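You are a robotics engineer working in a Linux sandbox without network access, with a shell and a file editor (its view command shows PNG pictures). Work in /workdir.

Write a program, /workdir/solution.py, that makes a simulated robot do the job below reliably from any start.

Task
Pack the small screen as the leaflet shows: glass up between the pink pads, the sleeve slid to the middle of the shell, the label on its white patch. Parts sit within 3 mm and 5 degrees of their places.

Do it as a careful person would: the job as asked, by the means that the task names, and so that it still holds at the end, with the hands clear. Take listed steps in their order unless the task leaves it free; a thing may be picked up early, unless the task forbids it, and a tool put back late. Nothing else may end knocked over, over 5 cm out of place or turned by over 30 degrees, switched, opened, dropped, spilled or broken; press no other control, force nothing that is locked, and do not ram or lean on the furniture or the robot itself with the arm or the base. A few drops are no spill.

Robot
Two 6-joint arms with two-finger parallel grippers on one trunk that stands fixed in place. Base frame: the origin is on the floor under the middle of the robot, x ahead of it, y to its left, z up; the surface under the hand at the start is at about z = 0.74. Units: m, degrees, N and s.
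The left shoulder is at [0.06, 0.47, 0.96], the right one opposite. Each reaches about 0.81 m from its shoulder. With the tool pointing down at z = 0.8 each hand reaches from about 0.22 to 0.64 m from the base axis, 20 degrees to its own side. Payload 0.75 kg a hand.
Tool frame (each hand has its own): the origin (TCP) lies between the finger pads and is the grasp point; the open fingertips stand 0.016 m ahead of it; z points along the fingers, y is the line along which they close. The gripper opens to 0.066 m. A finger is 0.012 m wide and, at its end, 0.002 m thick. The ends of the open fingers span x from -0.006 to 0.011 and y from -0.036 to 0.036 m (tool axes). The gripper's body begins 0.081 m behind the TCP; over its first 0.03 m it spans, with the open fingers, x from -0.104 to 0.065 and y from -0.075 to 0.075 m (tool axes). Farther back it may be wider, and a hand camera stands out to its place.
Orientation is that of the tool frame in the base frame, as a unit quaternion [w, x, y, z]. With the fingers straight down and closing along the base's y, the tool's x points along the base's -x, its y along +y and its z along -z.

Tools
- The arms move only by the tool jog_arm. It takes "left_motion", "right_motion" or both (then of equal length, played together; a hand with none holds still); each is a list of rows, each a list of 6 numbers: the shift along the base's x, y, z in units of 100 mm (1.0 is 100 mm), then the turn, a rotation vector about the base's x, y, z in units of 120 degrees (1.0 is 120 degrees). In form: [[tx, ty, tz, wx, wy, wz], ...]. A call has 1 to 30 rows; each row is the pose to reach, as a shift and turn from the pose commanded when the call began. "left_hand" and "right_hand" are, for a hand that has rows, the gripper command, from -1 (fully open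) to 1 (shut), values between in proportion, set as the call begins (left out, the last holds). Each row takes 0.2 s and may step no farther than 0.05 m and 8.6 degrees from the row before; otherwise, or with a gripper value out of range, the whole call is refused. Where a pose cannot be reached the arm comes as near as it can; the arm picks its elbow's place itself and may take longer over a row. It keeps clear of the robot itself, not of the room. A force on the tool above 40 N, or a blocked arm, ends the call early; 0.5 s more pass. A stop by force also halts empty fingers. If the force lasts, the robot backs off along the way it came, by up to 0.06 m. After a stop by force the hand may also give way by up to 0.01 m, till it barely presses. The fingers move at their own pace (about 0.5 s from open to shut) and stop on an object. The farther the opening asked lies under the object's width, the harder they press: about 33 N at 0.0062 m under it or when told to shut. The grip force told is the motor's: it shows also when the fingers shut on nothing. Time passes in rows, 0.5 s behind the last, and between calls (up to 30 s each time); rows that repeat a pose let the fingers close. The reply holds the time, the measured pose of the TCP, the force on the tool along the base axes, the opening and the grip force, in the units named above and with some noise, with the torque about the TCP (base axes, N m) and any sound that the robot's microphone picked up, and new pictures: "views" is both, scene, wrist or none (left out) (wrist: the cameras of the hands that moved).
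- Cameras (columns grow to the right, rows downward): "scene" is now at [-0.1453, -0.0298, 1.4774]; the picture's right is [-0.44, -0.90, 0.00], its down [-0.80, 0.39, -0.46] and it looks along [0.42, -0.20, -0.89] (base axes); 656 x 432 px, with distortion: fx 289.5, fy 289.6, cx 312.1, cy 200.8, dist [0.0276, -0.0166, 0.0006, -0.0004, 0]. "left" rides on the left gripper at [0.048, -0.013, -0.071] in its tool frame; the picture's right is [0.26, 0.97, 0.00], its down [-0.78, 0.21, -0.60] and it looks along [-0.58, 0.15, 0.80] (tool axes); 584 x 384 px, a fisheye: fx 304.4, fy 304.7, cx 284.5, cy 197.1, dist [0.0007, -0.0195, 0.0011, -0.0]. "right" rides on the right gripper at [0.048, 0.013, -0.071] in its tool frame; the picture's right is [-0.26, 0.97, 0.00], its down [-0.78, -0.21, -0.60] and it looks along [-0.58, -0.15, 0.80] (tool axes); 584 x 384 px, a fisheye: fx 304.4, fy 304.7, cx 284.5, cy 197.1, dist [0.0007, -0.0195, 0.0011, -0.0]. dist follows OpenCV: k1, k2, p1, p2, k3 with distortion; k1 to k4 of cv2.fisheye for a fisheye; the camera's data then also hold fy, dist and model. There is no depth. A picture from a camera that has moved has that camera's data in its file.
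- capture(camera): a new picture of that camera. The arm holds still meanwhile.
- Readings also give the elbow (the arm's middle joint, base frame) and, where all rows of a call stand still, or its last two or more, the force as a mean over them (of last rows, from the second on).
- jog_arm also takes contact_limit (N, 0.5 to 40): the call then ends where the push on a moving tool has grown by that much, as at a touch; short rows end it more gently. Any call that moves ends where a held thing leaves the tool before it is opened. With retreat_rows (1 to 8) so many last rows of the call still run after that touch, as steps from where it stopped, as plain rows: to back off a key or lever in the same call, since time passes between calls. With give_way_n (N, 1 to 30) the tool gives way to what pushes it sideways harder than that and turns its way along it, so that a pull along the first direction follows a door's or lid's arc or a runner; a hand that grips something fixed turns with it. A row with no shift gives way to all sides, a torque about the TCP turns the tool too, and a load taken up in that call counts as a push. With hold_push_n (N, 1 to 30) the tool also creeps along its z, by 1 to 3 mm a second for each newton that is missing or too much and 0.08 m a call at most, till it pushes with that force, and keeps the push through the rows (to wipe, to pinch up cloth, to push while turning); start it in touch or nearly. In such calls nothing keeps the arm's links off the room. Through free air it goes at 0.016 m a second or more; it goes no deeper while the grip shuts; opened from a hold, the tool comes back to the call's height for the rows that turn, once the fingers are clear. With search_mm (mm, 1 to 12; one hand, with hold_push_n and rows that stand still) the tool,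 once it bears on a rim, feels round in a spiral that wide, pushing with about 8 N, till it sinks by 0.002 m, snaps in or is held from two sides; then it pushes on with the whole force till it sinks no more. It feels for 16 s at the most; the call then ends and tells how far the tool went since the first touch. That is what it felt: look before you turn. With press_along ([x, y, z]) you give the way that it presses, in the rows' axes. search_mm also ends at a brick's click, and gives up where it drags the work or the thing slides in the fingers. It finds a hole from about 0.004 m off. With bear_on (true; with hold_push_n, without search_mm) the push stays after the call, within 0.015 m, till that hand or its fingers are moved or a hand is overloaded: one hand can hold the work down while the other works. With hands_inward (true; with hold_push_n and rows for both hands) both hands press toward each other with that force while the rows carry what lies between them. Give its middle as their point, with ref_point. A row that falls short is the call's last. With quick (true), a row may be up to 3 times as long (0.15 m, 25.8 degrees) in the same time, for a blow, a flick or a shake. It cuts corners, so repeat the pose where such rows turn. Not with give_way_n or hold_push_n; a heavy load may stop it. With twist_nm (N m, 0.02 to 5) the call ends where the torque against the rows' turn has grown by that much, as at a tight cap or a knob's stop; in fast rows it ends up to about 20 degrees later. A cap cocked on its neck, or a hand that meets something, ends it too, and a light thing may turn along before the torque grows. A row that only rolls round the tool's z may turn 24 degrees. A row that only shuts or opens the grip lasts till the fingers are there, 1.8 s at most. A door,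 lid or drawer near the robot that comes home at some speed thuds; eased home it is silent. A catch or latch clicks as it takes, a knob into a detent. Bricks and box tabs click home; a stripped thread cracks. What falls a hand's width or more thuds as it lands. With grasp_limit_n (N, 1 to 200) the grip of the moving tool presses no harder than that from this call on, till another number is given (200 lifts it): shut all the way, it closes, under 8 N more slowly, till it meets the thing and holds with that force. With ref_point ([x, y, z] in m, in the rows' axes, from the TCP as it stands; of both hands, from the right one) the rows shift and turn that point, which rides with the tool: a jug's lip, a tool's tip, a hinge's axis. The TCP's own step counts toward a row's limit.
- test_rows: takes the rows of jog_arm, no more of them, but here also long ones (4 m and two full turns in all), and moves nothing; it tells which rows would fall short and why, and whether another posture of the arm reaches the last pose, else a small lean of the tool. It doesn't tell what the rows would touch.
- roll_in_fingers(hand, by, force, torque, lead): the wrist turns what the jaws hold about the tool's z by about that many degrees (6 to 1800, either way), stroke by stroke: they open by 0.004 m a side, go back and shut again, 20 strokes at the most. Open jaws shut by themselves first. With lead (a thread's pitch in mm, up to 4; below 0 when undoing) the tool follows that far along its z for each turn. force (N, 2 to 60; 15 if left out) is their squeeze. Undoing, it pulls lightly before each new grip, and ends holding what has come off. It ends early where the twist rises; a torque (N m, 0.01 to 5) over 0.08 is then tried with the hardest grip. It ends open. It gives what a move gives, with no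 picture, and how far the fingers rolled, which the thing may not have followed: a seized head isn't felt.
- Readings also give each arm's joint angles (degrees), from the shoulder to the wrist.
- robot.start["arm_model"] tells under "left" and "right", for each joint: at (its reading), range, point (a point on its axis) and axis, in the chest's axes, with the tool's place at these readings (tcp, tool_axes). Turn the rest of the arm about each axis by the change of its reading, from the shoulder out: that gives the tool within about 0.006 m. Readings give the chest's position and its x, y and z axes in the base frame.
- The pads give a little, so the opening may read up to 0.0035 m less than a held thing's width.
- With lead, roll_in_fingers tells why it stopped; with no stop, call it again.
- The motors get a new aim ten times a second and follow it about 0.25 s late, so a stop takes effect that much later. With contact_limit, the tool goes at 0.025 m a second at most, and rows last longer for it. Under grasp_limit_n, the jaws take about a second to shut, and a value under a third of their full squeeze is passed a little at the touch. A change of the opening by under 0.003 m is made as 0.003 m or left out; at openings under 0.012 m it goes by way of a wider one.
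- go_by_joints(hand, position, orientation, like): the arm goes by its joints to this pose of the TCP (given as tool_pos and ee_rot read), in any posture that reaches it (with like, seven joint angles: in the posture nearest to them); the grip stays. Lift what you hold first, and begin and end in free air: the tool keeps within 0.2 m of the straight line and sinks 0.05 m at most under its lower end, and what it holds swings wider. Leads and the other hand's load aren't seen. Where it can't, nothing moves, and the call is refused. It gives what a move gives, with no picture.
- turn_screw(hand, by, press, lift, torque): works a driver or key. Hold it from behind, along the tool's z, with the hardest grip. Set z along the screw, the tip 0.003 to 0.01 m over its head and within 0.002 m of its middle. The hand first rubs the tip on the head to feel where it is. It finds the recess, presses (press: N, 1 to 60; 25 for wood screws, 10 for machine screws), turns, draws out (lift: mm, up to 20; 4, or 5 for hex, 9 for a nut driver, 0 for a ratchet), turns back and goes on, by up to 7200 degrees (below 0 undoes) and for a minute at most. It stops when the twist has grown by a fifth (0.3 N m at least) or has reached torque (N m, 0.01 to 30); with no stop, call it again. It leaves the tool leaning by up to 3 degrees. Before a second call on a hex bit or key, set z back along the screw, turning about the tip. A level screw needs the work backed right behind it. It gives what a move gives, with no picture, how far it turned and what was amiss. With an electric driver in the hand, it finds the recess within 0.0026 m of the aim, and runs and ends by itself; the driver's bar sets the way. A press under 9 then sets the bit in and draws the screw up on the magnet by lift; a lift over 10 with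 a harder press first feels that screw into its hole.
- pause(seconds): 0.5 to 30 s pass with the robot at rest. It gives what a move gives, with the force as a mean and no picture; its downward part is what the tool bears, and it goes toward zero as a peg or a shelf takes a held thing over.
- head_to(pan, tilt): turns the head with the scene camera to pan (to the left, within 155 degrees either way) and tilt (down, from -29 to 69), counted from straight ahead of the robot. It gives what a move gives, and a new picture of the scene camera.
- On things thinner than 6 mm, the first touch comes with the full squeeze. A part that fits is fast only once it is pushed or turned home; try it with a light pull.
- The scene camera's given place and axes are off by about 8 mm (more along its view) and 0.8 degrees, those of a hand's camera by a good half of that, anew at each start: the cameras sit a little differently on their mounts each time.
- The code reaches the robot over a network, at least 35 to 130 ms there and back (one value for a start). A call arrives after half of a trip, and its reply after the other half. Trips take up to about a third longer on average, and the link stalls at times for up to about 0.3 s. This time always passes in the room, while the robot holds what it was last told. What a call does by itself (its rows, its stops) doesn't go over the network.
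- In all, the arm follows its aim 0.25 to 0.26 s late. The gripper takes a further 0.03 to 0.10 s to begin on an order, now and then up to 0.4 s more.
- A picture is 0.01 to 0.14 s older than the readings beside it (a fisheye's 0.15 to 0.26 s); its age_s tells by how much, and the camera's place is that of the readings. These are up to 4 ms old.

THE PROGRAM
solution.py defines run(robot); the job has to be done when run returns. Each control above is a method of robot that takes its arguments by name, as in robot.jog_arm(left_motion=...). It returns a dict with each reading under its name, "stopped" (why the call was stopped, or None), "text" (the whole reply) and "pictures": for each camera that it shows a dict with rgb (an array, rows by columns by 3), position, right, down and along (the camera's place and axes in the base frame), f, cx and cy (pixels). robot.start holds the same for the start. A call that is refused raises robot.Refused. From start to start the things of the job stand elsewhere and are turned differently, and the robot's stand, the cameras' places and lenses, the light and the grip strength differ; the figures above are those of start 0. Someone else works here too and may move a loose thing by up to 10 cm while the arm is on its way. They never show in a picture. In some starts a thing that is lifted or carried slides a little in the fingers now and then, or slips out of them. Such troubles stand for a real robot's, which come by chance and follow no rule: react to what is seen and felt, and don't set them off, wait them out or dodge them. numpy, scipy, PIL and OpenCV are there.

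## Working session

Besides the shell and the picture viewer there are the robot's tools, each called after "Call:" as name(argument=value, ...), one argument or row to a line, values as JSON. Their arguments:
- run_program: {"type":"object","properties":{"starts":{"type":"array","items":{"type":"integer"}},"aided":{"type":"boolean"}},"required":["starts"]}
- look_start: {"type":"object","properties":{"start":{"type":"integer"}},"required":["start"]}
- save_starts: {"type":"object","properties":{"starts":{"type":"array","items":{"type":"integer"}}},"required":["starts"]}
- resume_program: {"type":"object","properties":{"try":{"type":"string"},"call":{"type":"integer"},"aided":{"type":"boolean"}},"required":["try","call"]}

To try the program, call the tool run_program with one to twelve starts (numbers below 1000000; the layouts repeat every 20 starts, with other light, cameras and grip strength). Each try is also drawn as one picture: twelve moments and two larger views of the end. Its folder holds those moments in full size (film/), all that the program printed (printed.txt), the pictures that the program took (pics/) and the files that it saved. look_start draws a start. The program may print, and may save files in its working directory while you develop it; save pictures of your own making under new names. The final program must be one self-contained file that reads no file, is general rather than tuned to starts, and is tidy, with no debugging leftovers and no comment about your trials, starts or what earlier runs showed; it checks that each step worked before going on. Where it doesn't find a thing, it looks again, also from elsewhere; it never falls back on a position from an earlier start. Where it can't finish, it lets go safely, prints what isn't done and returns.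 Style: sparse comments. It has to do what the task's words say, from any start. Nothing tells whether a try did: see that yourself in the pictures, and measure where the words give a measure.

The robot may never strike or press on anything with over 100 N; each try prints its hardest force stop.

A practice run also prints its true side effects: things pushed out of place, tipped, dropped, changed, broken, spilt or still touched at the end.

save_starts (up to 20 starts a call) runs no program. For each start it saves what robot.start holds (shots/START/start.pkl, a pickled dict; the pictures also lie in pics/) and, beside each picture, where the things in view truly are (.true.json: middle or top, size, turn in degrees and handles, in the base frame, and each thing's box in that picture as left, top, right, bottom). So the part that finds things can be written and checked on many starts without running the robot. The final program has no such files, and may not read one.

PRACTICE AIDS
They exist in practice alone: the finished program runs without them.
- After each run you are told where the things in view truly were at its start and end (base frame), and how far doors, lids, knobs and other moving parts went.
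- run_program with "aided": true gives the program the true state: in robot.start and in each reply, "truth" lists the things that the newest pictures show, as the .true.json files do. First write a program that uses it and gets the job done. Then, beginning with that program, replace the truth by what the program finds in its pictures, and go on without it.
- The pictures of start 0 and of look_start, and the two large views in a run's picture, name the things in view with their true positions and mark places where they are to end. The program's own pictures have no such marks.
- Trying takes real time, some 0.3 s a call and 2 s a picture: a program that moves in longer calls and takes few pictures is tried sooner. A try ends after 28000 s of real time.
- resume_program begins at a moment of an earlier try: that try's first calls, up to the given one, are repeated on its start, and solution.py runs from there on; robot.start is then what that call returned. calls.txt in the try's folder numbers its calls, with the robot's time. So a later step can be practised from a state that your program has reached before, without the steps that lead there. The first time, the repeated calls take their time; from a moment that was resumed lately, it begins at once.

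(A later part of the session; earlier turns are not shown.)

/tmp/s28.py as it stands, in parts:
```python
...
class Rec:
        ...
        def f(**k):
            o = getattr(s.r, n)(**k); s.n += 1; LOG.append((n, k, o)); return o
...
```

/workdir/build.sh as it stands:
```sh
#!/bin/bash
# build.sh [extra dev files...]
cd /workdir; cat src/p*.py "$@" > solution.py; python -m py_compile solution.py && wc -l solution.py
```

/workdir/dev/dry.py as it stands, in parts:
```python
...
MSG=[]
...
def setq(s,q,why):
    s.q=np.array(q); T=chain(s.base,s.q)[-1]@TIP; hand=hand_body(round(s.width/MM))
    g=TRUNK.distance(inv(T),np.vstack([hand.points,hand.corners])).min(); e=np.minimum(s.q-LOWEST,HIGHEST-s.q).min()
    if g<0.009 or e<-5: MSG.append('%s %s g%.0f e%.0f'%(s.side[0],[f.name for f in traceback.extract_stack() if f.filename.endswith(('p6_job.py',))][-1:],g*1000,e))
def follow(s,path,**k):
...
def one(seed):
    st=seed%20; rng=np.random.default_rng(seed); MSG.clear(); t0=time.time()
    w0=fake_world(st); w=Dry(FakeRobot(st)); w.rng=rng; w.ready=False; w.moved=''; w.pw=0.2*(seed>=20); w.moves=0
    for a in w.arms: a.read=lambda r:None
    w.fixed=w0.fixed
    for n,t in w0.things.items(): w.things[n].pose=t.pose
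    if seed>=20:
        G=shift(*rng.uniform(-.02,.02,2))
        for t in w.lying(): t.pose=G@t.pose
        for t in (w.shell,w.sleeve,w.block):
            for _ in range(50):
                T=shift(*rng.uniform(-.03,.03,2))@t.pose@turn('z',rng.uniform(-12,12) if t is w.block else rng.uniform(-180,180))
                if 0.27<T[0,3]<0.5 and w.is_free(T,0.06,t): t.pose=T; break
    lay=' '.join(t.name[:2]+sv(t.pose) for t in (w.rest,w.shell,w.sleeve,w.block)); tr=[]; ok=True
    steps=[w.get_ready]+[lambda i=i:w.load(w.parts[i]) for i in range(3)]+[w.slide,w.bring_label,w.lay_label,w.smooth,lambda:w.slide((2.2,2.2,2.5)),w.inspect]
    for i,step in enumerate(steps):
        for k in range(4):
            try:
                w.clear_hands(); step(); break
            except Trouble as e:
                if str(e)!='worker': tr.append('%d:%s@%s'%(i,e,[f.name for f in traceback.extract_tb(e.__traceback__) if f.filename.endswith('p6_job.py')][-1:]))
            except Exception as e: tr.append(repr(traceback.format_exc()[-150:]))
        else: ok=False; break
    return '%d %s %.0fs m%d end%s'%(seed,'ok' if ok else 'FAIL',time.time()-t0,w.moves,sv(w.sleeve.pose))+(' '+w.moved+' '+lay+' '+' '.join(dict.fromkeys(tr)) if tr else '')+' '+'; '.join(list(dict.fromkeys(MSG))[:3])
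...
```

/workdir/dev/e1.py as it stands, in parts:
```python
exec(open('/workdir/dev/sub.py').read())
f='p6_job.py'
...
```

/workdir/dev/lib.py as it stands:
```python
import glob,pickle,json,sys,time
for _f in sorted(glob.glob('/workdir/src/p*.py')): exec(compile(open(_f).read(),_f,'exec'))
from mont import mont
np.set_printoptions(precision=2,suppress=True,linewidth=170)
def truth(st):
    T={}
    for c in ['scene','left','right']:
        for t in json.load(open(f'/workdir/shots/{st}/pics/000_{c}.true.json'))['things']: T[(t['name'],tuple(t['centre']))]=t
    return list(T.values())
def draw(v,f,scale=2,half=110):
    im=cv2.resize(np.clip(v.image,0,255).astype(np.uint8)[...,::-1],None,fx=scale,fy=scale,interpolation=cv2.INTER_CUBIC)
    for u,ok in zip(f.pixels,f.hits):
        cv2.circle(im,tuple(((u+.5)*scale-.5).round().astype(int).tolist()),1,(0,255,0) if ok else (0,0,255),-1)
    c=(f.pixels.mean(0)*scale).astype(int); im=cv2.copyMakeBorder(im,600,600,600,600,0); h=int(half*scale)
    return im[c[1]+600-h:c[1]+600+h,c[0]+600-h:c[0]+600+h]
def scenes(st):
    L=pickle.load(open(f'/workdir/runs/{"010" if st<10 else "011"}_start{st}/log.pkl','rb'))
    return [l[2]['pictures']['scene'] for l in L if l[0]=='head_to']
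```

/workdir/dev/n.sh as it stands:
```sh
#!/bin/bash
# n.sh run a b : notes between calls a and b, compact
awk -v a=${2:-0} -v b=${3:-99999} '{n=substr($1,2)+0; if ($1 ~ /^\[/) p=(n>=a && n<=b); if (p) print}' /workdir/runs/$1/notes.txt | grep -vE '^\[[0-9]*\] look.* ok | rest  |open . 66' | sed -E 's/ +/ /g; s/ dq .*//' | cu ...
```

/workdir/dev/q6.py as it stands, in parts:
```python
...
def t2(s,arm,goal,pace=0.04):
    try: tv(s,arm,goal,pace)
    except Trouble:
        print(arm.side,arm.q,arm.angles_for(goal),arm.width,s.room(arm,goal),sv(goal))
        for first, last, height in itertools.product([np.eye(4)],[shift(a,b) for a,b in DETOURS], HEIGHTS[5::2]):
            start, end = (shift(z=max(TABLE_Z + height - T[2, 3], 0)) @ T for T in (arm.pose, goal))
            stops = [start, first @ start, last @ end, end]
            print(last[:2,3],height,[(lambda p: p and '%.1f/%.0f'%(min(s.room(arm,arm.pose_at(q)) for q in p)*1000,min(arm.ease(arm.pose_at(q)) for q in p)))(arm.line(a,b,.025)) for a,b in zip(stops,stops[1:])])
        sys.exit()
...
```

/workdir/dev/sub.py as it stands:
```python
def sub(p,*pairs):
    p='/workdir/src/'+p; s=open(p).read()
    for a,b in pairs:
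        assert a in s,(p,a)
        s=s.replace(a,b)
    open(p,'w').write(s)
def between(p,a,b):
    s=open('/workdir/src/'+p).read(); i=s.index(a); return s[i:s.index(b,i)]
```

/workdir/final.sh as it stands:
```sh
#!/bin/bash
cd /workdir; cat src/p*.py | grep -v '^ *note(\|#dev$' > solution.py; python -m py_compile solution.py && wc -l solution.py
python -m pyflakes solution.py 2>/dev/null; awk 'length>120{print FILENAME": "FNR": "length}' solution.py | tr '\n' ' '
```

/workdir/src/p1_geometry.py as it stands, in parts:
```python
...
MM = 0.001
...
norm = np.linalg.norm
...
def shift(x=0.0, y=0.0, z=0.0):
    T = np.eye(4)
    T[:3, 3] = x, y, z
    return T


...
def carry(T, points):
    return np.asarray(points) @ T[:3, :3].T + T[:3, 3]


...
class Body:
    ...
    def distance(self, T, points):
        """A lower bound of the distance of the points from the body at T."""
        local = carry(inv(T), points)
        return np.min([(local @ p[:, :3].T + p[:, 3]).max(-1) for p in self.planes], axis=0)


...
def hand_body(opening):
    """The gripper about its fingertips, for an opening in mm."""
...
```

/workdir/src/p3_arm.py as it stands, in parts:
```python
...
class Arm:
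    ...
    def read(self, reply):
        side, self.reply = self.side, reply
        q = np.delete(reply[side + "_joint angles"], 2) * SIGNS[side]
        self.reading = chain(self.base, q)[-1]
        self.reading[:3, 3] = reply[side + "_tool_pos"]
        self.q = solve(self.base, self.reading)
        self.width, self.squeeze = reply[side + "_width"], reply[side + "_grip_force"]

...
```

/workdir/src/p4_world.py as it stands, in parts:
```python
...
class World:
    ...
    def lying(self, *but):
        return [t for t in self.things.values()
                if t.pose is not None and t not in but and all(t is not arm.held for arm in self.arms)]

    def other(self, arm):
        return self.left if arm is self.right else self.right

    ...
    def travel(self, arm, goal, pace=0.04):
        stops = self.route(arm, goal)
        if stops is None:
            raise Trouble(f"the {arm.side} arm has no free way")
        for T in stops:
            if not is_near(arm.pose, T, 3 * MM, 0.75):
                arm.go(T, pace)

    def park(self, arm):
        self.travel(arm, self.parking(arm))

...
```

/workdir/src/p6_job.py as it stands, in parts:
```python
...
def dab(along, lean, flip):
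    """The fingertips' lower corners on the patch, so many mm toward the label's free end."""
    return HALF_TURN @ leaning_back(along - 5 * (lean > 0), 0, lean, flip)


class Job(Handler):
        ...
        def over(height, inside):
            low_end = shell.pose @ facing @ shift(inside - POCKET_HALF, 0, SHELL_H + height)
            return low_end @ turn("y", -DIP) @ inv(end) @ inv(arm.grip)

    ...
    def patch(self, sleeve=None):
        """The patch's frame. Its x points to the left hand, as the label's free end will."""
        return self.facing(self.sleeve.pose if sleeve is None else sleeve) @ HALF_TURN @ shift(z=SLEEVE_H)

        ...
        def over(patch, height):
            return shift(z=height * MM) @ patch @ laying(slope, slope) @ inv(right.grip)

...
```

```bash
cd /workdir/dev; export OMP_NUM_THREADS=1 OPENBLAS_NUM_THREADS=1; sed -i "s/print(arm.side,arm.q,arm.angles_for(goal),arm.width,s.room(arm,goal),sv(goal))/print(arm.side,arm.q,arm.angles_for(goal),arm.width,s.room(arm,arm.pose),s.room(arm,goal),sv(arm.pose),sv(goal),[f.lineno for f in traceback.extract_stack() if f.filename.endswith('p6_job.py')],[('%.0f'%(s.room(arm,arm.pose,bodies=[b])*1000)) for b in s.bodies(arm)])/" q6.py; for s in 71 91 118; do python q6.py $s | cut -c1-330; done; grep -n "" ../src/p6_job.py | sed -n 560,585p
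```

```text
right [ 47.68  45.37  87.81  60.68  66.07 -21.08] [ 33.26  40.89  98.21  54.27  71.34 -32.16] 0 -0.020565637693827334 0.006103395555688101 (248 -8 -141) (295 -118 -141) [573] ['27', '27', '22', '27', '21', '19', '-21']
[0. 0.] 0.11 ['-24.7/29', '-22.6/29', '8.0/34']
[0. 0.] 0.22 ['-23.0/39', '-31.2/36', '-2.7/36']
[0.   0.05] 0.11 ['-24.7/29', '-20.3/29', '-7.8/31']
[0.   0.05] 0.22 ['-23.0/39', '-31.0/37', '-22.9/36']
[0.05 0.  ] 0.11 ['-24.7/29', '-21.9/28', '8.0/29']
[0.05 0.  ] 0.22 ['-23.0/39', '-32.7/30', '-2.7/31']
[0.05 0.1 ] 0.11 ['-24.7/29', '-22.8/17', '-9.6/18']
[0.05 0.1 ] 0.22 ['-23.0/39', '-29.3/26', '-15.1/27']
right [47.45 63.6  52.8  55.24 87.9  -4.35] [ 36.9   48.85  85.03  50.41  84.25 -23.5 ] 0 -0.020601437224269402 0.006103395555688101 (277 28 -132) (280 -99 -132) [573] ['27', '27', '11', '27', '27', '27', '-21']
[0. 0.] 0.11 ['-18.0/10', '-16.8/11', '8.7/25']
[0. 0.] 0.22 ['-9.0/18', '-23.3/19', '-2.3/24']
[0.   0.05] 0.11 ['-18.0/10', '-16.6/11', '1.5/21']
[0.   0.05] 0.22 ['-9.0/18', '-20.4/19', '-23.5/24']
[0.05 0.  ] 0.11 ['-18.0/10', '-16.4/10', '8.7/20']
[0.05 0.  ] 0.22 ['-9.0/18', '-8.8/18', '-2.3/19']
[0.05 0.1 ] 0.11 ['-18.0/10', '-16.2/4', '-11.5/5']
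[0.05 0.1 ] 0.22 ['-9.0/18', '-2.6/4', '-14.2/6']
right [ 45.22  45.97  84.56  64.56  54.57 -26.37] [ 30.9   43.52  90.31  59.74  62.43 -35.57] 0 -0.020872877874810035 0.006103395555688101 (318 17 -151) (377 -88 -151) [573] ['27', '27', '27', '27', '27', '27', '-21']
[0. 0.] 0.11 ['-28.4/28', '-27.7/28', '15.1/31']
[0. 0.] 0.22 ['-23.0/37', '-30.5/38', '-3.7/41']
[0.   0.05] 0.11 ['-28.4/28', '-26.0/26', '-14.9/27']
[0.   0.05] 0.22 ['-23.0/37', '-32.4/36', '-21.5/37']
[0.05 0.  ] 0.11 ['-28.4/28', '-28.2/24', '9.2/25']
[0.05 0.  ] 0.22 ['-23.0/37', '-34.5/32', '-3.7/34']
[0.05 0.1 ] 0.11 ['-28.4/28', '-28.9/12', '-11.2/13']
[0.05 0.1 ] 0.22 ['-23.0/37', '-34.6/15', '-11.8/16']
560:        slope, lean = self.laying_plan()
561:        note('lay', slope, lean)
562:
563:        def over(patch, height):
564:            return shift(z=height * MM) @ patch @ laying(slope, slope) @ inv(right.grip)
565:
566:        self.park(left)
567:        self.travel(right, over(self.patch(), 14), 0.025)
568:        self.look(right)
569:        if not self.see_label(slope) and self.tab_shows():
570:            right.held = None
571:            raise Trouble("the label is still on its block")
572:        self.travel(left, shift(z=0.045) @ self.patch() @ dab(40, *lean))
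573:        self.travel(right, over(self.patch(), 10), 0.025)
574:        # The right camera sees the label edge on and the left one face on, each together with the patch.
575:        self.look(right)
576:        from_right = self.sight(right)
577:        self.confirm(left, sleeve)
578:        across = self.sight(left) @ inv(from_right)
579:        seen = self.read_label(left, across @ right.grip)
580:        if seen is None:
581:            raise Trouble("the label does not show over its patch")
582:        right.grip, self.bed = inv(across) @ seen, right.pose @ from_right
583:
584:    def lay_label(self):
585:        """The right hand sets the free end down steeply, where it still slides; the left one holds it down."""
```

```bash
cd /workdir; cat > /tmp/e.py <<'EOF'
exec(open('/workdir/dev/sub.py').read())
sub('p6_job.py',
('''        self.travel(left, shift(z=0.045) @ self.patch() @ dab(40, *lean))
        self.travel(right, over(self.patch(), 10), 0.025)
''','''        self.park(left)
        self.travel(right, over(self.patch(), 10), 0.025)
        self.travel(left, shift(z=0.045) @ self.patch() @ dab(40, *lean))
'''))
s=open('/workdir/dev/dry.py').read()
s=s.replace('''    if g<0.009''','''    w=s.world; o=w.other(s); fn=[f.name for f in traceback.extract_stack() if f.filename.endswith(('p6_job.py',))][-1:]
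    for name,b in [('hand',(hand_body(round(o.width/MM)),o.pose)),('leaf',w.fixed[-1])]+[(t.name,(t.body,t.pose)) for t in w.lying() if not t.thin]:
        if norm((b[1]-s.pose)[:3,3])<0.4 and len(w.fixed)>1:
            hb=np.vstack([hand.points,hand.corners]); d=b[0].distance(b[1],carry(s.pose,hb)).min()
            if d<(-0.003 if name not in('shell','sleeve') else -0.0045): MSG.append('%s %s %s %.0f'%(s.side[0],fn,name,d*1000))
    if g<0.009''').replace("for a in w.arms: a.read=lambda r:None","for a in w.arms: a.read=lambda r:None; a.world=w")
open('/workdir/dev/dry.py','w').write(s)
EOF
python /tmp/e.py; cd dev; export OMP_NUM_THREADS=1 OPENBLAS_NUM_THREADS=1; timeout 575 python dry.py 60 160 > dry.txt; wc -l dry.txt; awk 'NF>7' dry.txt | cut -c1-260 | head -50
```

```text
100 dry.txt
60 ok 7s m4 end(356 -111 -63) l ['push_home'] shell -5
61 ok 9s m4 end(266 -160 -88) l ['push_home'] shell -5; l ['push_home'] shell -6
62 ok 7s m3 end(354 -111 -63) l ['push_home'] shell -5; l ['push_home'] shell -6
64 ok 6s m2 end(378 -66 -60) l ['push_home'] shell -5; l ['push_home'] shell -6
65 ok 7s m3 end(354 -109 -63) l ['push_home'] shell -5
66 ok 7s m3 end(333 -159 -74) l ['push_home'] shell -5; l ['push_home'] shell -6
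67 ok 8s m3 end(290 -106 -85) l ['push_home'] shell -5; l ['push_home'] shell -6
68 ok 8s m3 end(387 -8 -56) l ['push_home'] shell -5
69 ok 8s m3 end(336 -101 -73) l ['push_home'] shell -5; l ['push_home'] shell -6
70 ok 7s m3 end(374 -131 -63) l ['push_home'] shell -5; l ['push_home'] shell -6
71 ok 15s m5 end(296 -118 -67) r ['push_home'] shell -5; r ['push_home'] shell -6
72 ok 6s m3 end(373 -153 -63) l ['push_home'] shell -5; l ['push_home'] shell -6
73 ok 7s m2 end(286 -148 -88) l ['push_home'] shell -5; l ['push_home'] shell -6
74 ok 7s m5 end(453 -95 -63) l ['push_home'] shell -5; l ['push_home'] shell -6
75 ok 11s m4 end(465 -84 -79) l ['push_home'] shell -5; l ['push_home'] shell -6
76 ok 7s m2 end(296 -83 -83) l ['push_home'] shell -5; l ['push_home'] shell -6
77 ok 7s m3 end(353 -113 -66) l ['push_home'] shell -5; l ['push_home'] shell -6
78 ok 8s m3 end(356 -112 -63) l ['push_home'] shell -5
79 ok 9s m4 end(294 -102 -84) l ['push_home'] shell -5; l ['push_home'] shell -6
80 ok 7s m3 end(354 -112 -63) l ['push_home'] shell -5
81 ok 8s m3 end(261 -163 -89) l ['push_home'] shell -5; l ['push_home'] shell -6
82 ok 7s m3 end(354 -114 -63) l ['push_home'] shell -5
84 ok 10s m3 end(338 -81 -71) l ['push_home'] shell -5; l ['push_home'] shell -6
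85 ok 8s m2 end(354 -109 -63) l ['push_home'] shell -5; l ['push_home'] shell -6
86 ok 8s m2 end(287 -183 -88) l ['push_home'] shell -5; l ['push_home'] shell -6
87 ok 8s m3 end(409 -80 -66) l ['push_home'] shell -5; l ['push_home'] shell -6
88 ok 6s m1 end(319 -8 -78) l ['push_home'] shell -5; l ['push_home'] shell -6
89 ok 6s m2 end(336 -99 -73) l ['push_home'] shell -5; l ['push_home'] shell -6
90 ok 6s m2 end(353 -131 -64) l ['push_home'] shell -5; l ['push_home'] shell -6
91 ok 13s m3 end(282 -98 -70) r ['push_home'] shell -5; r ['push_home'] shell -6
92 ok 6s m3 end(372 -150 -64) l ['push_home'] shell -5; l ['push_home'] shell -6
93 ok 6s m3 end(352 -134 -65) l ['push_home'] shell -5; l ['push_home'] shell -6
94 ok 6s m3 end(438 -81 -71) l ['push_home'] shell -5; l ['push_home'] shell -6
95 ok 7s m3 end(375 -151 -63) l ['push_home'] shell -5; l ['push_home'] shell -6
96 ok 7s m3 end(294 -126 -83) l ['push_home'] shell -5; l ['push_home'] shell -6
97 ok 7s m4 end(352 -112 -64) l ['push_home'] shell -5; l ['push_home'] shell -6
98 ok 7s m3 end(355 -114 -62) l ['push_home'] shell -5
99 ok 7s m2 end(264 -162 -89) l ['push_home'] shell -5; l ['push_home'] shell -6
100 ok 5s m4 end(352 -112 -63) l ['push_home'] shell -5
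101 ok 6s m3 end(331 -183 -75) l ['push_home'] shell -5; l ['push_home'] shell -6
102 ok 6s m2 end(353 -112 -64) l ['push_home'] shell -5; l ['push_home'] shell -6
103 ok 7s m6 end(356 -114 -61) sleeve(326 -118 -160) re(373 276 -3) sh(462 30 -10) sl(346 -161 -160) bl(587 -337 8) 4:the sleeve does not come into line@['line_up'] 
104 ok 6s m2 end(340 -76 -71) l ['push_home'] shell -5; l ['push_home'] shell -6
105 ok 7s m3 end(380 -70 -60) l ['push_home'] shell -5; l ['push_home'] shell -6
106 ok 6s m2 end(287 -184 -89) l ['push_home'] shell -5; l ['push_home'] shell -6
107 ok 9s m4 end(381 -79 -68) l ['push_home'] shell -5; l ['push_home'] shell -6
108 ok 8s m4 end(387 -33 -57) l ['push_home'] shell -5
109 ok 8s m2 end(336 -98 -72) l ['push_home'] shell -5; l ['push_home'] shell -6
110 ok 7s m3 end(374 -134 -63) l ['push_home'] shell -5; l ['push_home'] shell -6
111 ok 17s m9 end(299 -138 -68) sleeve(252 -105 -68) re(333 97 -14) sh(327 -215 -49) sl(443 -351 -67) bl(328 -504 -15) 4:the sleeve does not come into line@['line_up'] r ['push_home'] shell -5; r ['push_home'] shell -6
```

```bash
cd /workdir/dev; sed -E "s/[lr] \['push_home'\] shell -[0-9]+;? ?//g" dry.txt | awk 'NF>7' | cut -c1-260; sed -i "s/if d<(-0.003 if name not in('shell','sleeve') else -0.0045): MSG/if d<(-0.003 if name not in('shell','sleeve') else -0.0045) and not (name=='shell' and fn==['push_home']): MSG/" dry.py; cd ..; ./final.sh; cp solution.py dev/final_073.py; ./build.sh dev/hook.py
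```

```text
103 ok 7s m6 end(356 -114 -61) sleeve(326 -118 -160) re(373 276 -3) sh(462 30 -10) sl(346 -161 -160) bl(587 -337 8) 4:the sleeve does not come into line@['line_up'] 
111 ok 17s m9 end(299 -138 -68) sleeve(252 -105 -68) re(333 97 -14) sh(327 -215 -49) sl(443 -351 -67) bl(328 -504 -15) 4:the sleeve does not come into line@['line_up'] 
112 ok 10s m7 end(453 -92 -64)  re(315 235 3) sh(385 -49 15) sl(414 -184 105) bl(537 -310 -34) 4:the hands have no room to slide the sleeve@['slide'] 
131 ok 14s m4 end(277 -99 -68) r ['push_home'] hand -6
151 ok 20s m5 end(279 -115 -70) r ['draw_out'] shell -5; 
1880 solution.py
2000 solution.py
```

Call:
run_program(
  starts=[79,71,61,62,63,65,67,68],
)

```text
start 79: the program ran to its end; ended at 1409 s after 886 calls; force stops 0; side effects: none; picture: runs/073_start79/film.png
truly, at the start (base frame, m): moulded screen shell middle [0.398, -0.197, 0.747], turned -68.0 degrees; foam pad middle [0.394, 0.013, 0.756], turned 2.0 degrees; small phone screen middle [0.39, 0.108, 0.756], turned 2.0 degrees; foam pad middle [0.387, 0.203, 0.756], turned 2.0 degrees; card sleeve middle [0.352, -0.386, 0.749], turned 76.0 degrees; sleeve label middle [0.45, -0.479, 0.785], turned 1.0 degrees; ribbed pad rest middle [0.39, 0.108, 0.747], turned -88.0 degrees; label block middle [0.477, -0.478, 0.762], turned -89.0 degrees; sleeve leaflet middle [0.669, -0.079, 0.873], turned -80.0 degrees
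truly, at the end (base frame, m): moulded screen shell middle [0.255, -0.02, 0.748], turned 106.0 degrees; foam pad middle [0.256, -0.021, 0.752], turned 106.0 degrees; card sleeve middle [0.256, -0.022, 0.749], turned 106.0 degrees; sleeve label middle [0.45, -0.479, 0.785], turned 1.0 degrees; label block middle [0.477, -0.478, 0.762], turned -89.0 degrees; ribbed pad rest middle [0.39, 0.108, 0.747], turned -88.0 degrees
Trying again, since the shell is not where it was.
Trying again, since the left arm was stopped: stopped in row 1 (left hand): the held thing left the tool; the commanded pose is now the measured one.
Trying again, since the sleeve is not at the shell's middle.
Trying again, since the label is out of reach.
Trying again, since the label is out of reach.
Trying again, since the label is out of reach.
Trying again, since the label is out of reach.
Trying again, since the label is out of reach.
Trying again, since the label is out of reach.
Trying again, since the label is out of reach.
Trying again, since the label is out of reach.
Trying again, since the label is out of reach.
Trying again, since the label is out of reach.
Trying again, since the label is out of reach.
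Trying again, since the label is out of reach.
Trying again, since the label is out of reach.
Trying again, since the label is out of reach.
Stopped: the label is out of reach. Not done: bringing the label to its patch, laying the label down, pressing the label on, checking the sleeve, checking the label.

start 71: the program ran to its end; ended at 1070 s after 673 calls; force stops 0; side effects: none; picture: runs/073_start71/film.png
truly, at the start (base frame, m): moulded screen shell middle [0.34, -0.211, 0.747], turned -145.0 degrees; foam pad middle [0.323, 0.018, 0.756], turned -14.0 degrees; small phone screen middle [0.347, 0.11, 0.756], turned -14.0 degrees; foam pad middle [0.37, 0.202, 0.756], turned -14.0 degrees; card sleeve middle [0.48, -0.356, 0.749], turned 124.0 degrees; sleeve label middle [0.331, -0.468, 0.785], turned -11.0 degrees; label block middle [0.357, -0.473, 0.762], turned -101.0 degrees; ribbed pad rest middle [0.347, 0.11, 0.747], turned -104.0 degrees; sleeve leaflet middle [0.586, -0.07, 0.873], turned -89.0 degrees
truly, at the end (base frame, m): moulded screen shell middle [0.28, -0.12, 0.748], turned 110.0 degrees; foam pad middle [0.281, -0.119, 0.752], turned 110.0 degrees; card sleeve middle [0.281, -0.121, 0.749], turned -70.0 degrees; sleeve label middle [0.281, -0.123, 0.757], turned 110.0 degrees; label block middle [0.358, -0.474, 0.762], turned -101.0 degrees; ribbed pad rest middle [0.347, 0.11, 0.747], turned -104.0 degrees
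Trying again, since the right arm was stopped: stopped in row 18 (right hand): the held thing left the tool; the commanded pose is now the measured one.
Trying again, since the shell is not where it was.
Trying again, since the shell is not where it was.
label (-2.5 0.3 -0.0 | 0.0 0.0 1.0)
label (-2.5 0.3 0.0 | 0.0 0.0 1.0)

start 61: the program ran to its end; ended at 898 s after 529 calls; force stops 0; side effects: none; picture: runs/073_start61/film.png
truly, at the start (base frame, m): moulded screen shell middle [0.25, -0.128, 0.747], turned 9.0 degrees; foam pad middle [0.385, 0.027, 0.756], turned 21.0 degrees; small phone screen middle [0.351, 0.116, 0.756], turned 21.0 degrees; foam pad middle [0.316, 0.204, 0.756], turned 21.0 degrees; card sleeve middle [0.394, -0.143, 0.749], turned 5.0 degrees; sleeve label middle [0.437, -0.359, 0.785], turned -2.0 degrees; label block middle [0.464, -0.36, 0.762], turned -92.0 degrees; ribbed pad rest middle [0.351, 0.116, 0.747], turned -69.0 degrees; sleeve leaflet middle [0.615, 0.01, 0.873], turned -92.0 degrees
truly, at the end (base frame, m): moulded screen shell middle [0.26, -0.154, 0.748], turned -89.0 degrees; foam pad middle [0.259, -0.153, 0.752], turned -89.0 degrees; card sleeve middle [0.26, -0.155, 0.749], turned -89.0 degrees; sleeve label middle [0.259, -0.159, 0.757], turned 92.0 degrees; label block middle [0.466, -0.36, 0.762], turned -92.0 degrees; ribbed pad rest middle [0.351, 0.116, 0.747], turned -69.0 degrees; sealed ampelvo carton middle [0.717, 0.435, 0.791], turned -93.0 degrees
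Trying again, since the sleeve is not where it was.
label (-4.0 0.5 -0.0 | -0.0 0.0 -0.0)
label (-4.0 0.5 0.0 | -0.0 0.0 0.0)
label (-4.0 0.5 -0.0 | 0.0 0.0 -0.0)
Trying again, since the label does not lie on the middle of its patch.
label (-4.0 0.5 -0.0 | 0.0 0.0 -0.0)
label (-3.5 0.5 0.0 | 0.0 0.0 -0.0)
Trying again, since the label does not lie on the middle of its patch.
label (-4.0 0.5 -0.0 | 0.0 0.0 -0.0)
label (-3.5 0.5 0.0 | 0.0 0.0 0.0)
Stopped: the label does not lie on the middle of its patch. Not done: checking the label.

start 62: the program ran to its end; ended at 800 s after 508 calls; force stops 0; side effects: none; picture: runs/073_start62/film.png
truly, at the start (base frame, m): moulded screen shell middle [0.364, -0.063, 0.747], turned -175.0 degrees; foam pad middle [0.393, 0.128, 0.756], turned -22.0 degrees; small phone screen middle [0.427, 0.216, 0.756], turned -22.0 degrees; foam pad middle [0.462, 0.305, 0.756], turned -22.0 degrees; card sleeve middle [0.43, -0.239, 0.749], turned -26.0 degrees; sleeve label middle [0.416, -0.428, 0.785], turned 11.0 degrees; ribbed pad rest middle [0.427, 0.216, 0.747], turned -112.0 degrees; label block middle [0.442, -0.423, 0.762], turned -79.0 degrees; sleeve leaflet middle [0.689, -0.028, 0.873], turned -86.0 degrees
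truly, at the end (base frame, m): moulded screen shell middle [0.349, -0.089, 0.748], turned 117.0 degrees; foam pad middle [0.348, -0.088, 0.752], turned -63.0 degrees; card sleeve middle [0.349, -0.089, 0.749], turned 116.0 degrees; sleeve label middle [0.349, -0.089, 0.757], turned 117.0 degrees; label block middle [0.444, -0.422, 0.762], turned -80.0 degrees; sleeve leaflet middle [0.689, -0.028, 0.873], turned -86.0 degrees; ribbed pad rest middle [0.427, 0.216, 0.747], turned -112.0 degrees
label (-0.5 -0.0 0.0 | 0.0 0.0 -0.0)
Trying again, since the left arm has no free way.
Trying again, since the left arm has no free way.
Trying again, since the left arm has no free way.
Trying again, since the left arm has no free way.
Trying again, since the left arm has no free way.
Trying again, since the left arm has no free way.
Trying again, since the left arm has no free way.
Trying again, since the left arm has no free way.
Trying again, since the left arm has no free way.
Trying again, since the left arm has no free way.
Trying again, since the left arm has no free way.
Trying again, since the left arm has no free way.
Trying again, since the left arm has no free way.
Trying again, since the left arm has no free way.
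Stopped: the left arm has no free way. Not done: checking the sleeve, checking the label.

start 63: the program ran to its end; ended at 741 s after 483 calls; force stops 0; side effects: none; picture: runs/073_start63/film.png
truly, at the start (base frame, m): moulded screen shell middle [0.489, 0.019, 0.747], turned -139.0 degrees; foam pad middle [0.376, 0.192, 0.756], turned -3.0 degrees; small phone screen middle [0.38, 0.287, 0.756], turned -3.0 degrees; foam pad middle [0.385, 0.382, 0.756], turned -3.0 degrees; card sleeve middle [0.377, -0.137, 0.749], turned 142.0 degrees; sleeve label middle [0.567, -0.33, 0.785], turned 8.0 degrees; ribbed pad rest middle [0.38, 0.287, 0.747], turned -93.0 degrees; label block middle [0.594, -0.326, 0.762], turned -82.0 degrees
truly, at the end (base frame, m): moulded screen shell middle [0.373, -0.088, 0.748], turned -62.0 degrees; foam pad middle [0.372, -0.088, 0.752], turned -62.0 degrees; card sleeve middle [0.373, -0.087, 0.749], turned -62.0 degrees; sleeve label middle [0.372, -0.088, 0.757], turned 118.0 degrees; ribbed pad rest middle [0.38, 0.287, 0.747], turned -93.0 degrees; label block middle [0.594, -0.326, 0.762], turned -82.0 degrees
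label (-0.5 1.0 0.0 | -0.0 0.0 -0.0)
label (0.0 1.0 0.0 | 0.0 0.0 -0.0)

start 65: the program ran to its end; ended at 721 s after 459 calls; force stops 0; side effects: none; picture: runs/073_start65/film.png
truly, at the start (base frame, m): moulded screen shell middle [0.44, -0.029, 0.747], turned 22.0 degrees; foam pad middle [0.417, 0.123, 0.756], turned -1.0 degrees; small phone screen middle [0.419, 0.218, 0.756], turned -1.0 degrees; foam pad middle [0.421, 0.313, 0.756], turned -1.0 degrees; card sleeve middle [0.353, -0.157, 0.749], turned -28.0 degrees; sleeve label middle [0.396, -0.412, 0.785], turned 7.0 degrees; ribbed pad rest middle [0.419, 0.218, 0.747], turned -91.0 degrees; label block middle [0.423, -0.408, 0.762], turned -83.0 degrees; sleeve leaflet middle [0.666, 0.079, 0.873], turned -81.0 degrees
truly, at the end (base frame, m): moulded screen shell middle [0.368, -0.083, 0.748], turned -61.0 degrees; foam pad middle [0.368, -0.082, 0.752], turned -61.0 degrees; card sleeve middle [0.368, -0.083, 0.749], turned 119.0 degrees; sleeve label middle [0.368, -0.083, 0.757], turned 119.0 degrees; label block middle [0.423, -0.408, 0.762], turned -82.0 degrees; ribbed pad rest middle [0.419, 0.218, 0.747], turned -91.0 degrees
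label (-0.5 -0.0 -0.0 | -0.0 0.0 0.0)
label (0.0 0.0 0.0 | 0.0 0.0 0.0)

start 67: the program ran to its end; ended at 899 s after 526 calls; force stops 0; side effects: none; picture: runs/073_start67/film.png
truly, at the start (base frame, m): moulded screen shell middle [0.358, 0.054, 0.747], turned 158.0 degrees; foam pad middle [0.374, 0.223, 0.756], turned -4.0 degrees; small phone screen middle [0.381, 0.318, 0.756], turned -4.0 degrees; foam pad middle [0.388, 0.412, 0.756], turned -4.0 degrees; card sleeve middle [0.335, -0.092, 0.749], turned 146.0 degrees; sleeve label middle [0.463, -0.233, 0.785], turned 38.0 degrees; ribbed pad rest middle [0.381, 0.318, 0.747], turned -94.0 degrees; sleeve leaflet middle [0.593, 0.11, 0.873], turned -95.0 degrees; label block middle [0.484, -0.216, 0.762], turned -52.0 degrees
truly, at the end (base frame, m): moulded screen shell middle [0.33, -0.067, 0.748], turned -71.0 degrees; small phone screen middle [0.33, -0.066, 0.749], turned -71.0 degrees; foam pad middle [0.331, -0.067, 0.752], turned 109.0 degrees; card sleeve middle [0.33, -0.067, 0.749], turned -71.0 degrees; sleeve label middle [0.33, -0.066, 0.757], turned 109.0 degrees; ribbed pad rest middle [0.381, 0.318, 0.747], turned -94.0 degrees; label block middle [0.485, -0.215, 0.762], turned -53.0 degrees
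label (-0.0 0.0 -0.0 | 0.0 0.0 -0.0)
label (0.0 -0.0 0.0 | -0.0 0.0 -0.0)

start 68: the program ran to its end; ended at 712 s after 452 calls; force stops 0; side effects: none; picture: runs/073_start68/film.png
truly, at the start (base frame, m): moulded screen shell middle [0.25, 0.096, 0.747], turned -78.0 degrees; foam pad middle [0.32, 0.265, 0.756], turned 27.0 degrees; small phone screen middle [0.277, 0.35, 0.756], turned 27.0 degrees; foam pad middle [0.234, 0.434, 0.756], turned 27.0 degrees; card sleeve middle [0.352, -0.092, 0.749], turned 32.0 degrees; sleeve label middle [0.446, -0.285, 0.785], turned 5.0 degrees; ribbed pad rest middle [0.277, 0.35, 0.747], turned -63.0 degrees; sleeve leaflet middle [0.596, 0.151, 0.873], turned -89.0 degrees; label block middle [0.473, -0.283, 0.762], turned -85.0 degrees
truly, at the end (base frame, m): moulded screen shell middle [0.38, -0.062, 0.748], turned 120.0 degrees; foam pad middle [0.379, -0.062, 0.752], turned 120.0 degrees; card sleeve middle [0.379, -0.06, 0.749], turned -59.0 degrees; sleeve label middle [0.379, -0.062, 0.757], turned 120.0 degrees; ribbed pad rest middle [0.277, 0.35, 0.747], turned -63.0 degrees; label block middle [0.473, -0.283, 0.762], turned -85.0 degrees; sealed ampelvo carton middle [0.717, 0.535, 0.791], turned -93.0 degrees; sleeve leaflet middle [0.596, 0.151, 0.873], turned -89.0 degrees
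label (-2.0 0.5 -0.0 | -0.0 0.0 -0.0)
label (-1.5 0.5 -0.0 | -0.0 0.0 -0.0)
```

```bash
cd /workdir/dev; for s in 71 61 62 63 65 67 68; do echo == $s; ./n.sh 073_start$s 0 9999 | grep -E "pinch|lay |label q|read|poised|tacked|dab|sight" | head -13 | cut -c1-90 | grep -v sight; done
```

```text
== 71
[543] pinch 50 [20, 90]
[570] lay 40 (35, 0)
[580] label q 1.00 n 178 (3.5 -0.1 0.0 | -0.4 -0.3 0.3)
[589] read 0.93 (0.0 0.0 -0.0 | -0.0 0.0 0.0)
[596] poised (-1.0 0.4 1.1 | 0.2 -0.2 0.2)
[599] dab [-0.99 1.16 1.96] [-1.2, 3.5, 4.6]
[599] tacked (-1.0 0.1 1.0 | 0.2 -0.1 0.2)
[601] dab [-1.19 1.11 0.72] [-1.7, 4.4, 7.8]
[606] read 0.95 (-2.5 0.1 0.0 | 0.0 0.0 1.0)
== 61
[349] pinch 50 [0, -90]
[374] lay 55 (35, 180)
[386] label q 0.99 n 178 (4.2 0.1 -0.0 | -0.0 -0.1 -0.2)
[395] read 0.88 (0.5 0.5 -0.0 | -0.0 0.0 -0.0)
[407] poised (-0.4 0.6 -0.1 | -0.6 0.2 0.1)
[411] dab [-1.24 0.42 1.42] [-0.7, 2.9, 5.5]
[411] tacked (0.0 0.6 0.3 | -0.7 0.2 0.1)
[413] dab [-1.75 0.3 0.75] [-2.2, 3.9, 6.5]
[418] read 0.95 (-4.0 0.5 -0.0 | -0.0 0.0 -0.0)
== 62
[395] pinch 35 [-20, 90]
[419] lay 40 (35, 0)
[430] label q 1.00 n 176 (1.7 1.7 -0.0 | -0.1 0.1 -0.9)
[440] read 0.93 (0.0 0.0 -0.0 | -0.0 0.0 -0.0)
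[445] poised (-0.4 0.4 0.2 | -0.1 0.1 0.2)
[448] dab [-1.23 -0.73 1.51] [-1.4, 4.6, 4.8]
[448] tacked (-0.4 0.1 -0.8 | -0.2 0.3 0.2)
[450] dab [-1.94 -0.72 0.95] [-3.9, 6.0, 6.9]
[455] read 0.96 (-0.5 -0.0 -0.0 | 0.0 0.0 -0.0)
== 63
[355] pinch 35 [20, 90]
[380] lay 40 (35, 0)
[391] label q 1.00 n 176 (0.6 0.5 0.0 | -0.1 -0.2 0.1)
[401] read 0.92 (0.0 -0.3 -0.0 | 0.0 0.0 1.0)
[406] poised (-0.1 0.5 -0.2 | 0.1 -0.1 0.1)
[410] dab [-1.94 -0.25 1.47] [-1.9, 2.2, 5.7]
[410] tacked (-0.4 1.0 -2.3 | 0.4 -0.0 0.1)
[412] dab [-3.01 0.11 1.27] [-3.2, 5.1, 7.9]
[417] read 0.93 (-0.5 1.0 -0.0 | -0.0 0.0 -0.0)
== 65
[332] pinch 35 [20, -90]
[357] lay 40 (35, 0)
[369] label q 1.00 n 176 (1.3 -0.1 0.0 | -0.1 -0.2 -0.1)
[378] read 0.92 (0.0 -0.3 -0.0 | 0.0 0.0 1.0)
[383] poised (-0.7 0.2 -0.1 | -0.0 -0.3 0.2)
[385] dab [-0.94 0.85 1.97] [-1.5, 2.7, 5.9]
[385] tacked (-0.7 0.5 -1.7 | 0.1 -0.3 0.2)
[387] dab [-1.03 0.93 1.26] [-2.8, 6.1, 8.8]
[392] read 0.94 (-0.5 -0.0 0.0 | -0.0 0.0 0.0)
== 67
[396] pinch 35 [-20, 90]
[419] lay 45 (35, 0)
[430] label q 1.00 n 142 (0.7 -0.1 0.0 | -0.4 0.1 -0.4)
[440] read 0.90 (0.0 0.5 0.0 | 0.0 0.0 0.0)
[449] poised (0.2 -0.1 -0.7 | 0.2 0.4 -0.1)
[452] dab [-0.13 1.95 1.57] [-1.6, 2.3, 6.8]
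[452] tacked (0.6 1.3 -0.0 | 0.0 0.4 0.0)
[454] dab [-0.62 1.7 0.87] [-3.1, 6.6, 11.1]
[459] read 0.93 (-0.0 0.0 -0.0 | 0.0 0.0 -0.0)
== 68
[321] pinch 45 [0, -90]
[345] lay 40 (35, 0)
[356] label q 1.00 n 176 (0.2 1.1 0.0 | -0.1 0.0 0.3)
[365] read 0.92 (-0.5 0.1 -0.0 | 0.0 0.0 1.0)
[370] poised (-0.8 0.6 0.3 | 0.2 0.1 0.1)
[374] dab [-1.72 0.62 1.44] [-1.0, 1.6, 3.4]
[374] tacked (-0.9 0.5 -1.0 | 0.2 0.1 0.0)
[376] dab [-3.05 0.48 0.71] [-2.5, 6.7, 6.7]
[381] read 0.95 (-2.0 0.5 0.0 | -0.0 0.0 -0.0)
```

```bash
cd /workdir/dev; ./n.sh 073_start79 0 9999 | grep -E "TROUBLE|line|offset|drag|lane|shove|push " | head -60 | cut -c1-150; echo; ./n.sh 073_start62 0 9999 | grep -B12 -m1 TROUBLE
```

```text
[95] TROUBLE the shell is not where it was
[307] TROUBLE the left arm was stopped: stopped in row 1 (left hand): the held thing left the tool; the commanded pose is now the measu
[446] line (-324.2 -171.4 -0.0 | 0.0 -0.0 16.1) 256.0750966705667 88.11628062004034
[490] line (-114.2 -1.0 0.0 | -0.0 0.0 -0.2) 9.400719470431245 1.1831032154227212
[490] offset (-114.2 -1.0 0.0 | -0.0 0.0 -0.2)
[490] lane (-114.2 -1.0 0.0 | -0.0 0.0 -0.2) (34.0 -0.0 19.2 | 180.0 -30.0 180.0) (-62.4 0.0 4.9 | 180.0 20.0 180.0)
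[511] lane (-114.2 -1.0 0.0 | -0.0 -0.0 -0.3)
[512] push 100 (-100.4 0.6 0.5 | -0.1 0.0 -0.2) holder (0.0 -0.0 0.0 | -0.0 0.0 -0.0) [-1.1, 2.6, 0.4] [-1.3, -0.5, 1.4]
[513] push 85 (-85.7 1.2 0.8 | -0.0 0.2 -0.1) holder (-0.1 -0.0 0.0 | -0.0 0.0 -0.0) [-0.7, 3.6, 1.4] [-0.7, -0.1, 1.0]
[514] push 65 (-64.6 1.1 0.6 | 0.1 -0.0 -0.2) holder (0.0 -0.0 0.0 | -0.0 0.0 -0.0) [-0.9, 4.2, 0.9] [-1.2, -0.7, 1.7]
[515] push 45 (-45.0 1.1 0.3 | 0.1 0.2 -0.1) holder (0.1 -0.0 0.0 | -0.0 0.0 -0.0) [-0.6, 3.6, 1.3] [-0.9, -0.7, 1.0]
[516] push 25 (-24.5 1.6 1.7 | 0.2 0.2 -0.1) holder (0.1 -0.0 0.0 | -0.0 0.0 -0.0) [-1.2, 5.1, 1.5] [0.2, 0.7, 1.1]
[517] push 12 (-13.7 1.6 -0.2 | 0.2 0.6 0.0) holder (0.1 -0.0 0.0 | -0.0 0.0 -0.0) [-2.2, 6.8, 0.8] [-1.1, -1.5, 0.9]
[518] push 5 (-11.6 2.1 -4.2 | -0.2 1.1 0.2) holder (1.6 0.0 0.0 | -0.0 0.0 -0.0) [-2.7, 10.1, 2.4] [-0.3, -4.1, 3.3]
[521] shove (-11.8 5.4 -3.9 | -0.1 1.0 0.3) holder (1.5 0.0 0.0 | -0.0 0.0 -0.0)
[522] shove (-10.2 7.6 -4.0 | -0.1 1.1 0.5) holder (2.6 0.0 0.0 | -0.0 0.0 -0.0)
[523] shove (-9.1 8.9 -4.0 | -0.1 0.8 0.7) holder (3.8 -0.0 0.0 | -0.0 0.0 -0.0)
[524] shove (-7.5 12.4 -3.9 | -0.0 0.7 0.8) holder (5.0 -0.0 0.0 | -0.0 0.0 -0.0)
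[525] shove (-6.5 16.8 -3.8 | 0.1 0.7 1.0) holder (6.0 0.0 0.0 | -0.0 0.0 -0.0)
[526] shove (-5.6 17.4 -3.5 | 0.1 0.6 0.7) holder (6.7 -0.0 0.0 | -0.0 0.0 -0.0)
[527] shove (-3.8 20.4 -3.4 | 0.3 0.4 0.6) holder (8.2 -0.0 0.0 | -0.0 0.0 -0.0)
[528] shove (-2.5 21.8 -3.2 | 0.7 0.4 0.4) holder (9.2 0.0 0.0 | -0.0 0.0 -0.0)
[529] shove (-1.2 23.0 -3.2 | 0.8 0.3 0.5) holder (10.7 -0.0 0.0 | -0.0 0.0 -0.0)
[530] shove (0.3 26.7 -2.9 | 1.4 0.2 0.4) holder (12.1 -0.0 0.0 | -0.0 0.0 -0.0)
[531] shove (1.2 27.6 -2.7 | 1.4 0.2 0.2) holder (12.8 -0.0 0.0 | -0.0 0.0 -0.0)
[532] shove (2.8 33.8 -2.3 | 1.5 -0.2 0.7) holder (14.4 -0.0 0.0 | -0.0 0.0 -0.0)
[548] TROUBLE the sleeve is not at the shell's middle
[557] drag right (20, 0) (85.7 -80.0 0.0 | 0.0 0.0 0.0) (209.3 -211.3 740.0 | 0.0 0.0 -87.5)
[572] dragged (298.6 -283.4 758.5 | -179.2 20.3 0.7) [-6.5, 2.9, 13.0]
[579] line (-154.6 -17.3 -0.0 | -0.0 0.0 -1.4) -258.8985525169345 22.40513262049008
[617] line (119.1 12.5 0.0 | 0.0 0.0 15.2) 15.121304507339692 6.5147959477979045
[656] line (116.3 1.1 0.0 | 0.0 0.0 -0.1) 11.522822890896032 -1.2849812996362378
[656] offset (116.3 1.1 0.0 | 0.0 0.0 -0.1)
[656] lane (-116.3 -1.1 0.0 | -0.0 -0.0 -0.1) (34.0 -0.0 17.9 | 180.0 10.0 -0.0) (-62.4 0.0 4.9 | 180.0 -20.0 -0.0)
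[675] lane (-116.4 -1.2 0.1 | -0.0 0.0 -0.1)
[676] push 100 (-101.8 0.4 -1.6 | 0.4 0.1 -0.2) holder (-0.1 0.0 0.0 | -0.0 0.0 0.0) [-2.0, -2.2, 1.9] [-1.1, 2.7, 4.9]
[677] push 85 (-87.0 0.1 -1.7 | 0.4 0.1 -0.2) holder (-0.1 0.0 0.0 | -0.0 0.0 0.0) [-1.5, -2.1, 2.0] [0.2, 1.8, 4.3]
[678] push 65 (-65.9 -0.8 -1.0 | 0.4 0.0 -0.2) holder (-0.2 0.0 0.0 | -0.0 0.0 0.0) [-2.6, -2.2, 1.6] [-0.4, 2.5, 5.4]
[679] push 45 (-46.6 -0.5 -1.0 | 0.1 0.2 -0.1) holder (-0.2 0.0 0.0 | -0.0 0.0 0.0) [-1.0, -2.9, 1.3] [-0.9, 2.2, 5.4]
[680] push 25 (-26.4 0.3 -0.9 | 0.1 0.0 0.1) holder (-0.2 0.0 0.0 | -0.0 0.0 0.0) [-2.7, -2.6, 1.5] [0.7, 2.1, 4.7]
[681] push 12 (-12.9 0.6 -0.9 | 0.2 0.1 0.1) holder (-0.3 -0.0 0.0 | -0.0 0.0 0.0) [-1.8, -2.9, 1.6] [-0.5, 1.4, 4.3]
[682] push 5 (-6.6 -0.3 -0.3 | 0.1 0.2 0.2) holder (-0.3 -0.0 0.0 | -0.0 0.0 0.0) [-2.0, -2.3, 1.6] [-1.0, 1.0, 4.9]
[685] shove (-3.2 0.6 0.0 | 0.3 0.1 0.5) holder (-0.0 0.0 0.0 | 0.0 0.0 -0.0)
[686] shove (1.3 1.2 1.0 | 0.1 -0.6 0.9) holder (-0.1 -0.0 -0.0 | 0.0 0.0 -0.0)
[700] offset (-1.4 0.2 0.9 | 0.0 -0.0 0.3)
[712] TROUBLE the label is out of reach
[724] TROUBLE the label is out of reach
[736] TROUBLE the label is out of reach
[748] TROUBLE the label is out of reach
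[760] TROUBLE the label is out of reach
[772] TROUBLE the label is out of reach
[784] TROUBLE the label is out of reach
[796] TROUBLE the label is out of reach
[808] TROUBLE the label is out of reach
[820] TROUBLE the label is out of reach
[832] TROUBLE the label is out of reach
[845] TROUBLE the label is out of reach
[857] TROUBLE the label is out of reach
[869] TROUBLE the label is out of reach
[881] TROUBLE the label is out of reach

[477] settle l 1 off (-0.8 0.5 -1.3 | -0.2 0.1 0.0)
[479] sink l 2 off -0.3 moved (4.2 -0.1 5.2 | 0.1 0.7 -0.1)
[480] smooth [-0.63 -0.45 0.34] [-4.0, 6.7, 3.4]
[483] settle l 1 off (-2.0 0.9 -1.2 | -0.2 -0.0 -0.1)
[487] sink l 4 off 2.6 moved (-0.8 -0.0 4.3 | 0.0 0.3 0.0)
[488] smooth [-5.36 -0.99 0.68] [-3.7, 5.8, 1.9]
[492] settle l 2 off (-2.4 0.3 -1.1 | -0.1 -0.3 0.1)
[493] sink l 1 off -1.0 moved (4.9 -0.3 6.0 | 0.1 1.1 0.0)
[494] smooth [-3.34 -0.25 2.51] [-2.1, 2.5, 0.9]
[498] settle l 2 off (-2.8 1.3 -0.2 | -0.3 -0.2 -0.0)
[502] sink l 4 off 4.4 moved (-5.5 -0.5 3.4 | 0.2 -0.0 -0.1)
[503] smooth [-10.02 -0.68 1.07] [-3.5, 6.8, 1.4]
[506] TROUBLE the left arm has no free way
```

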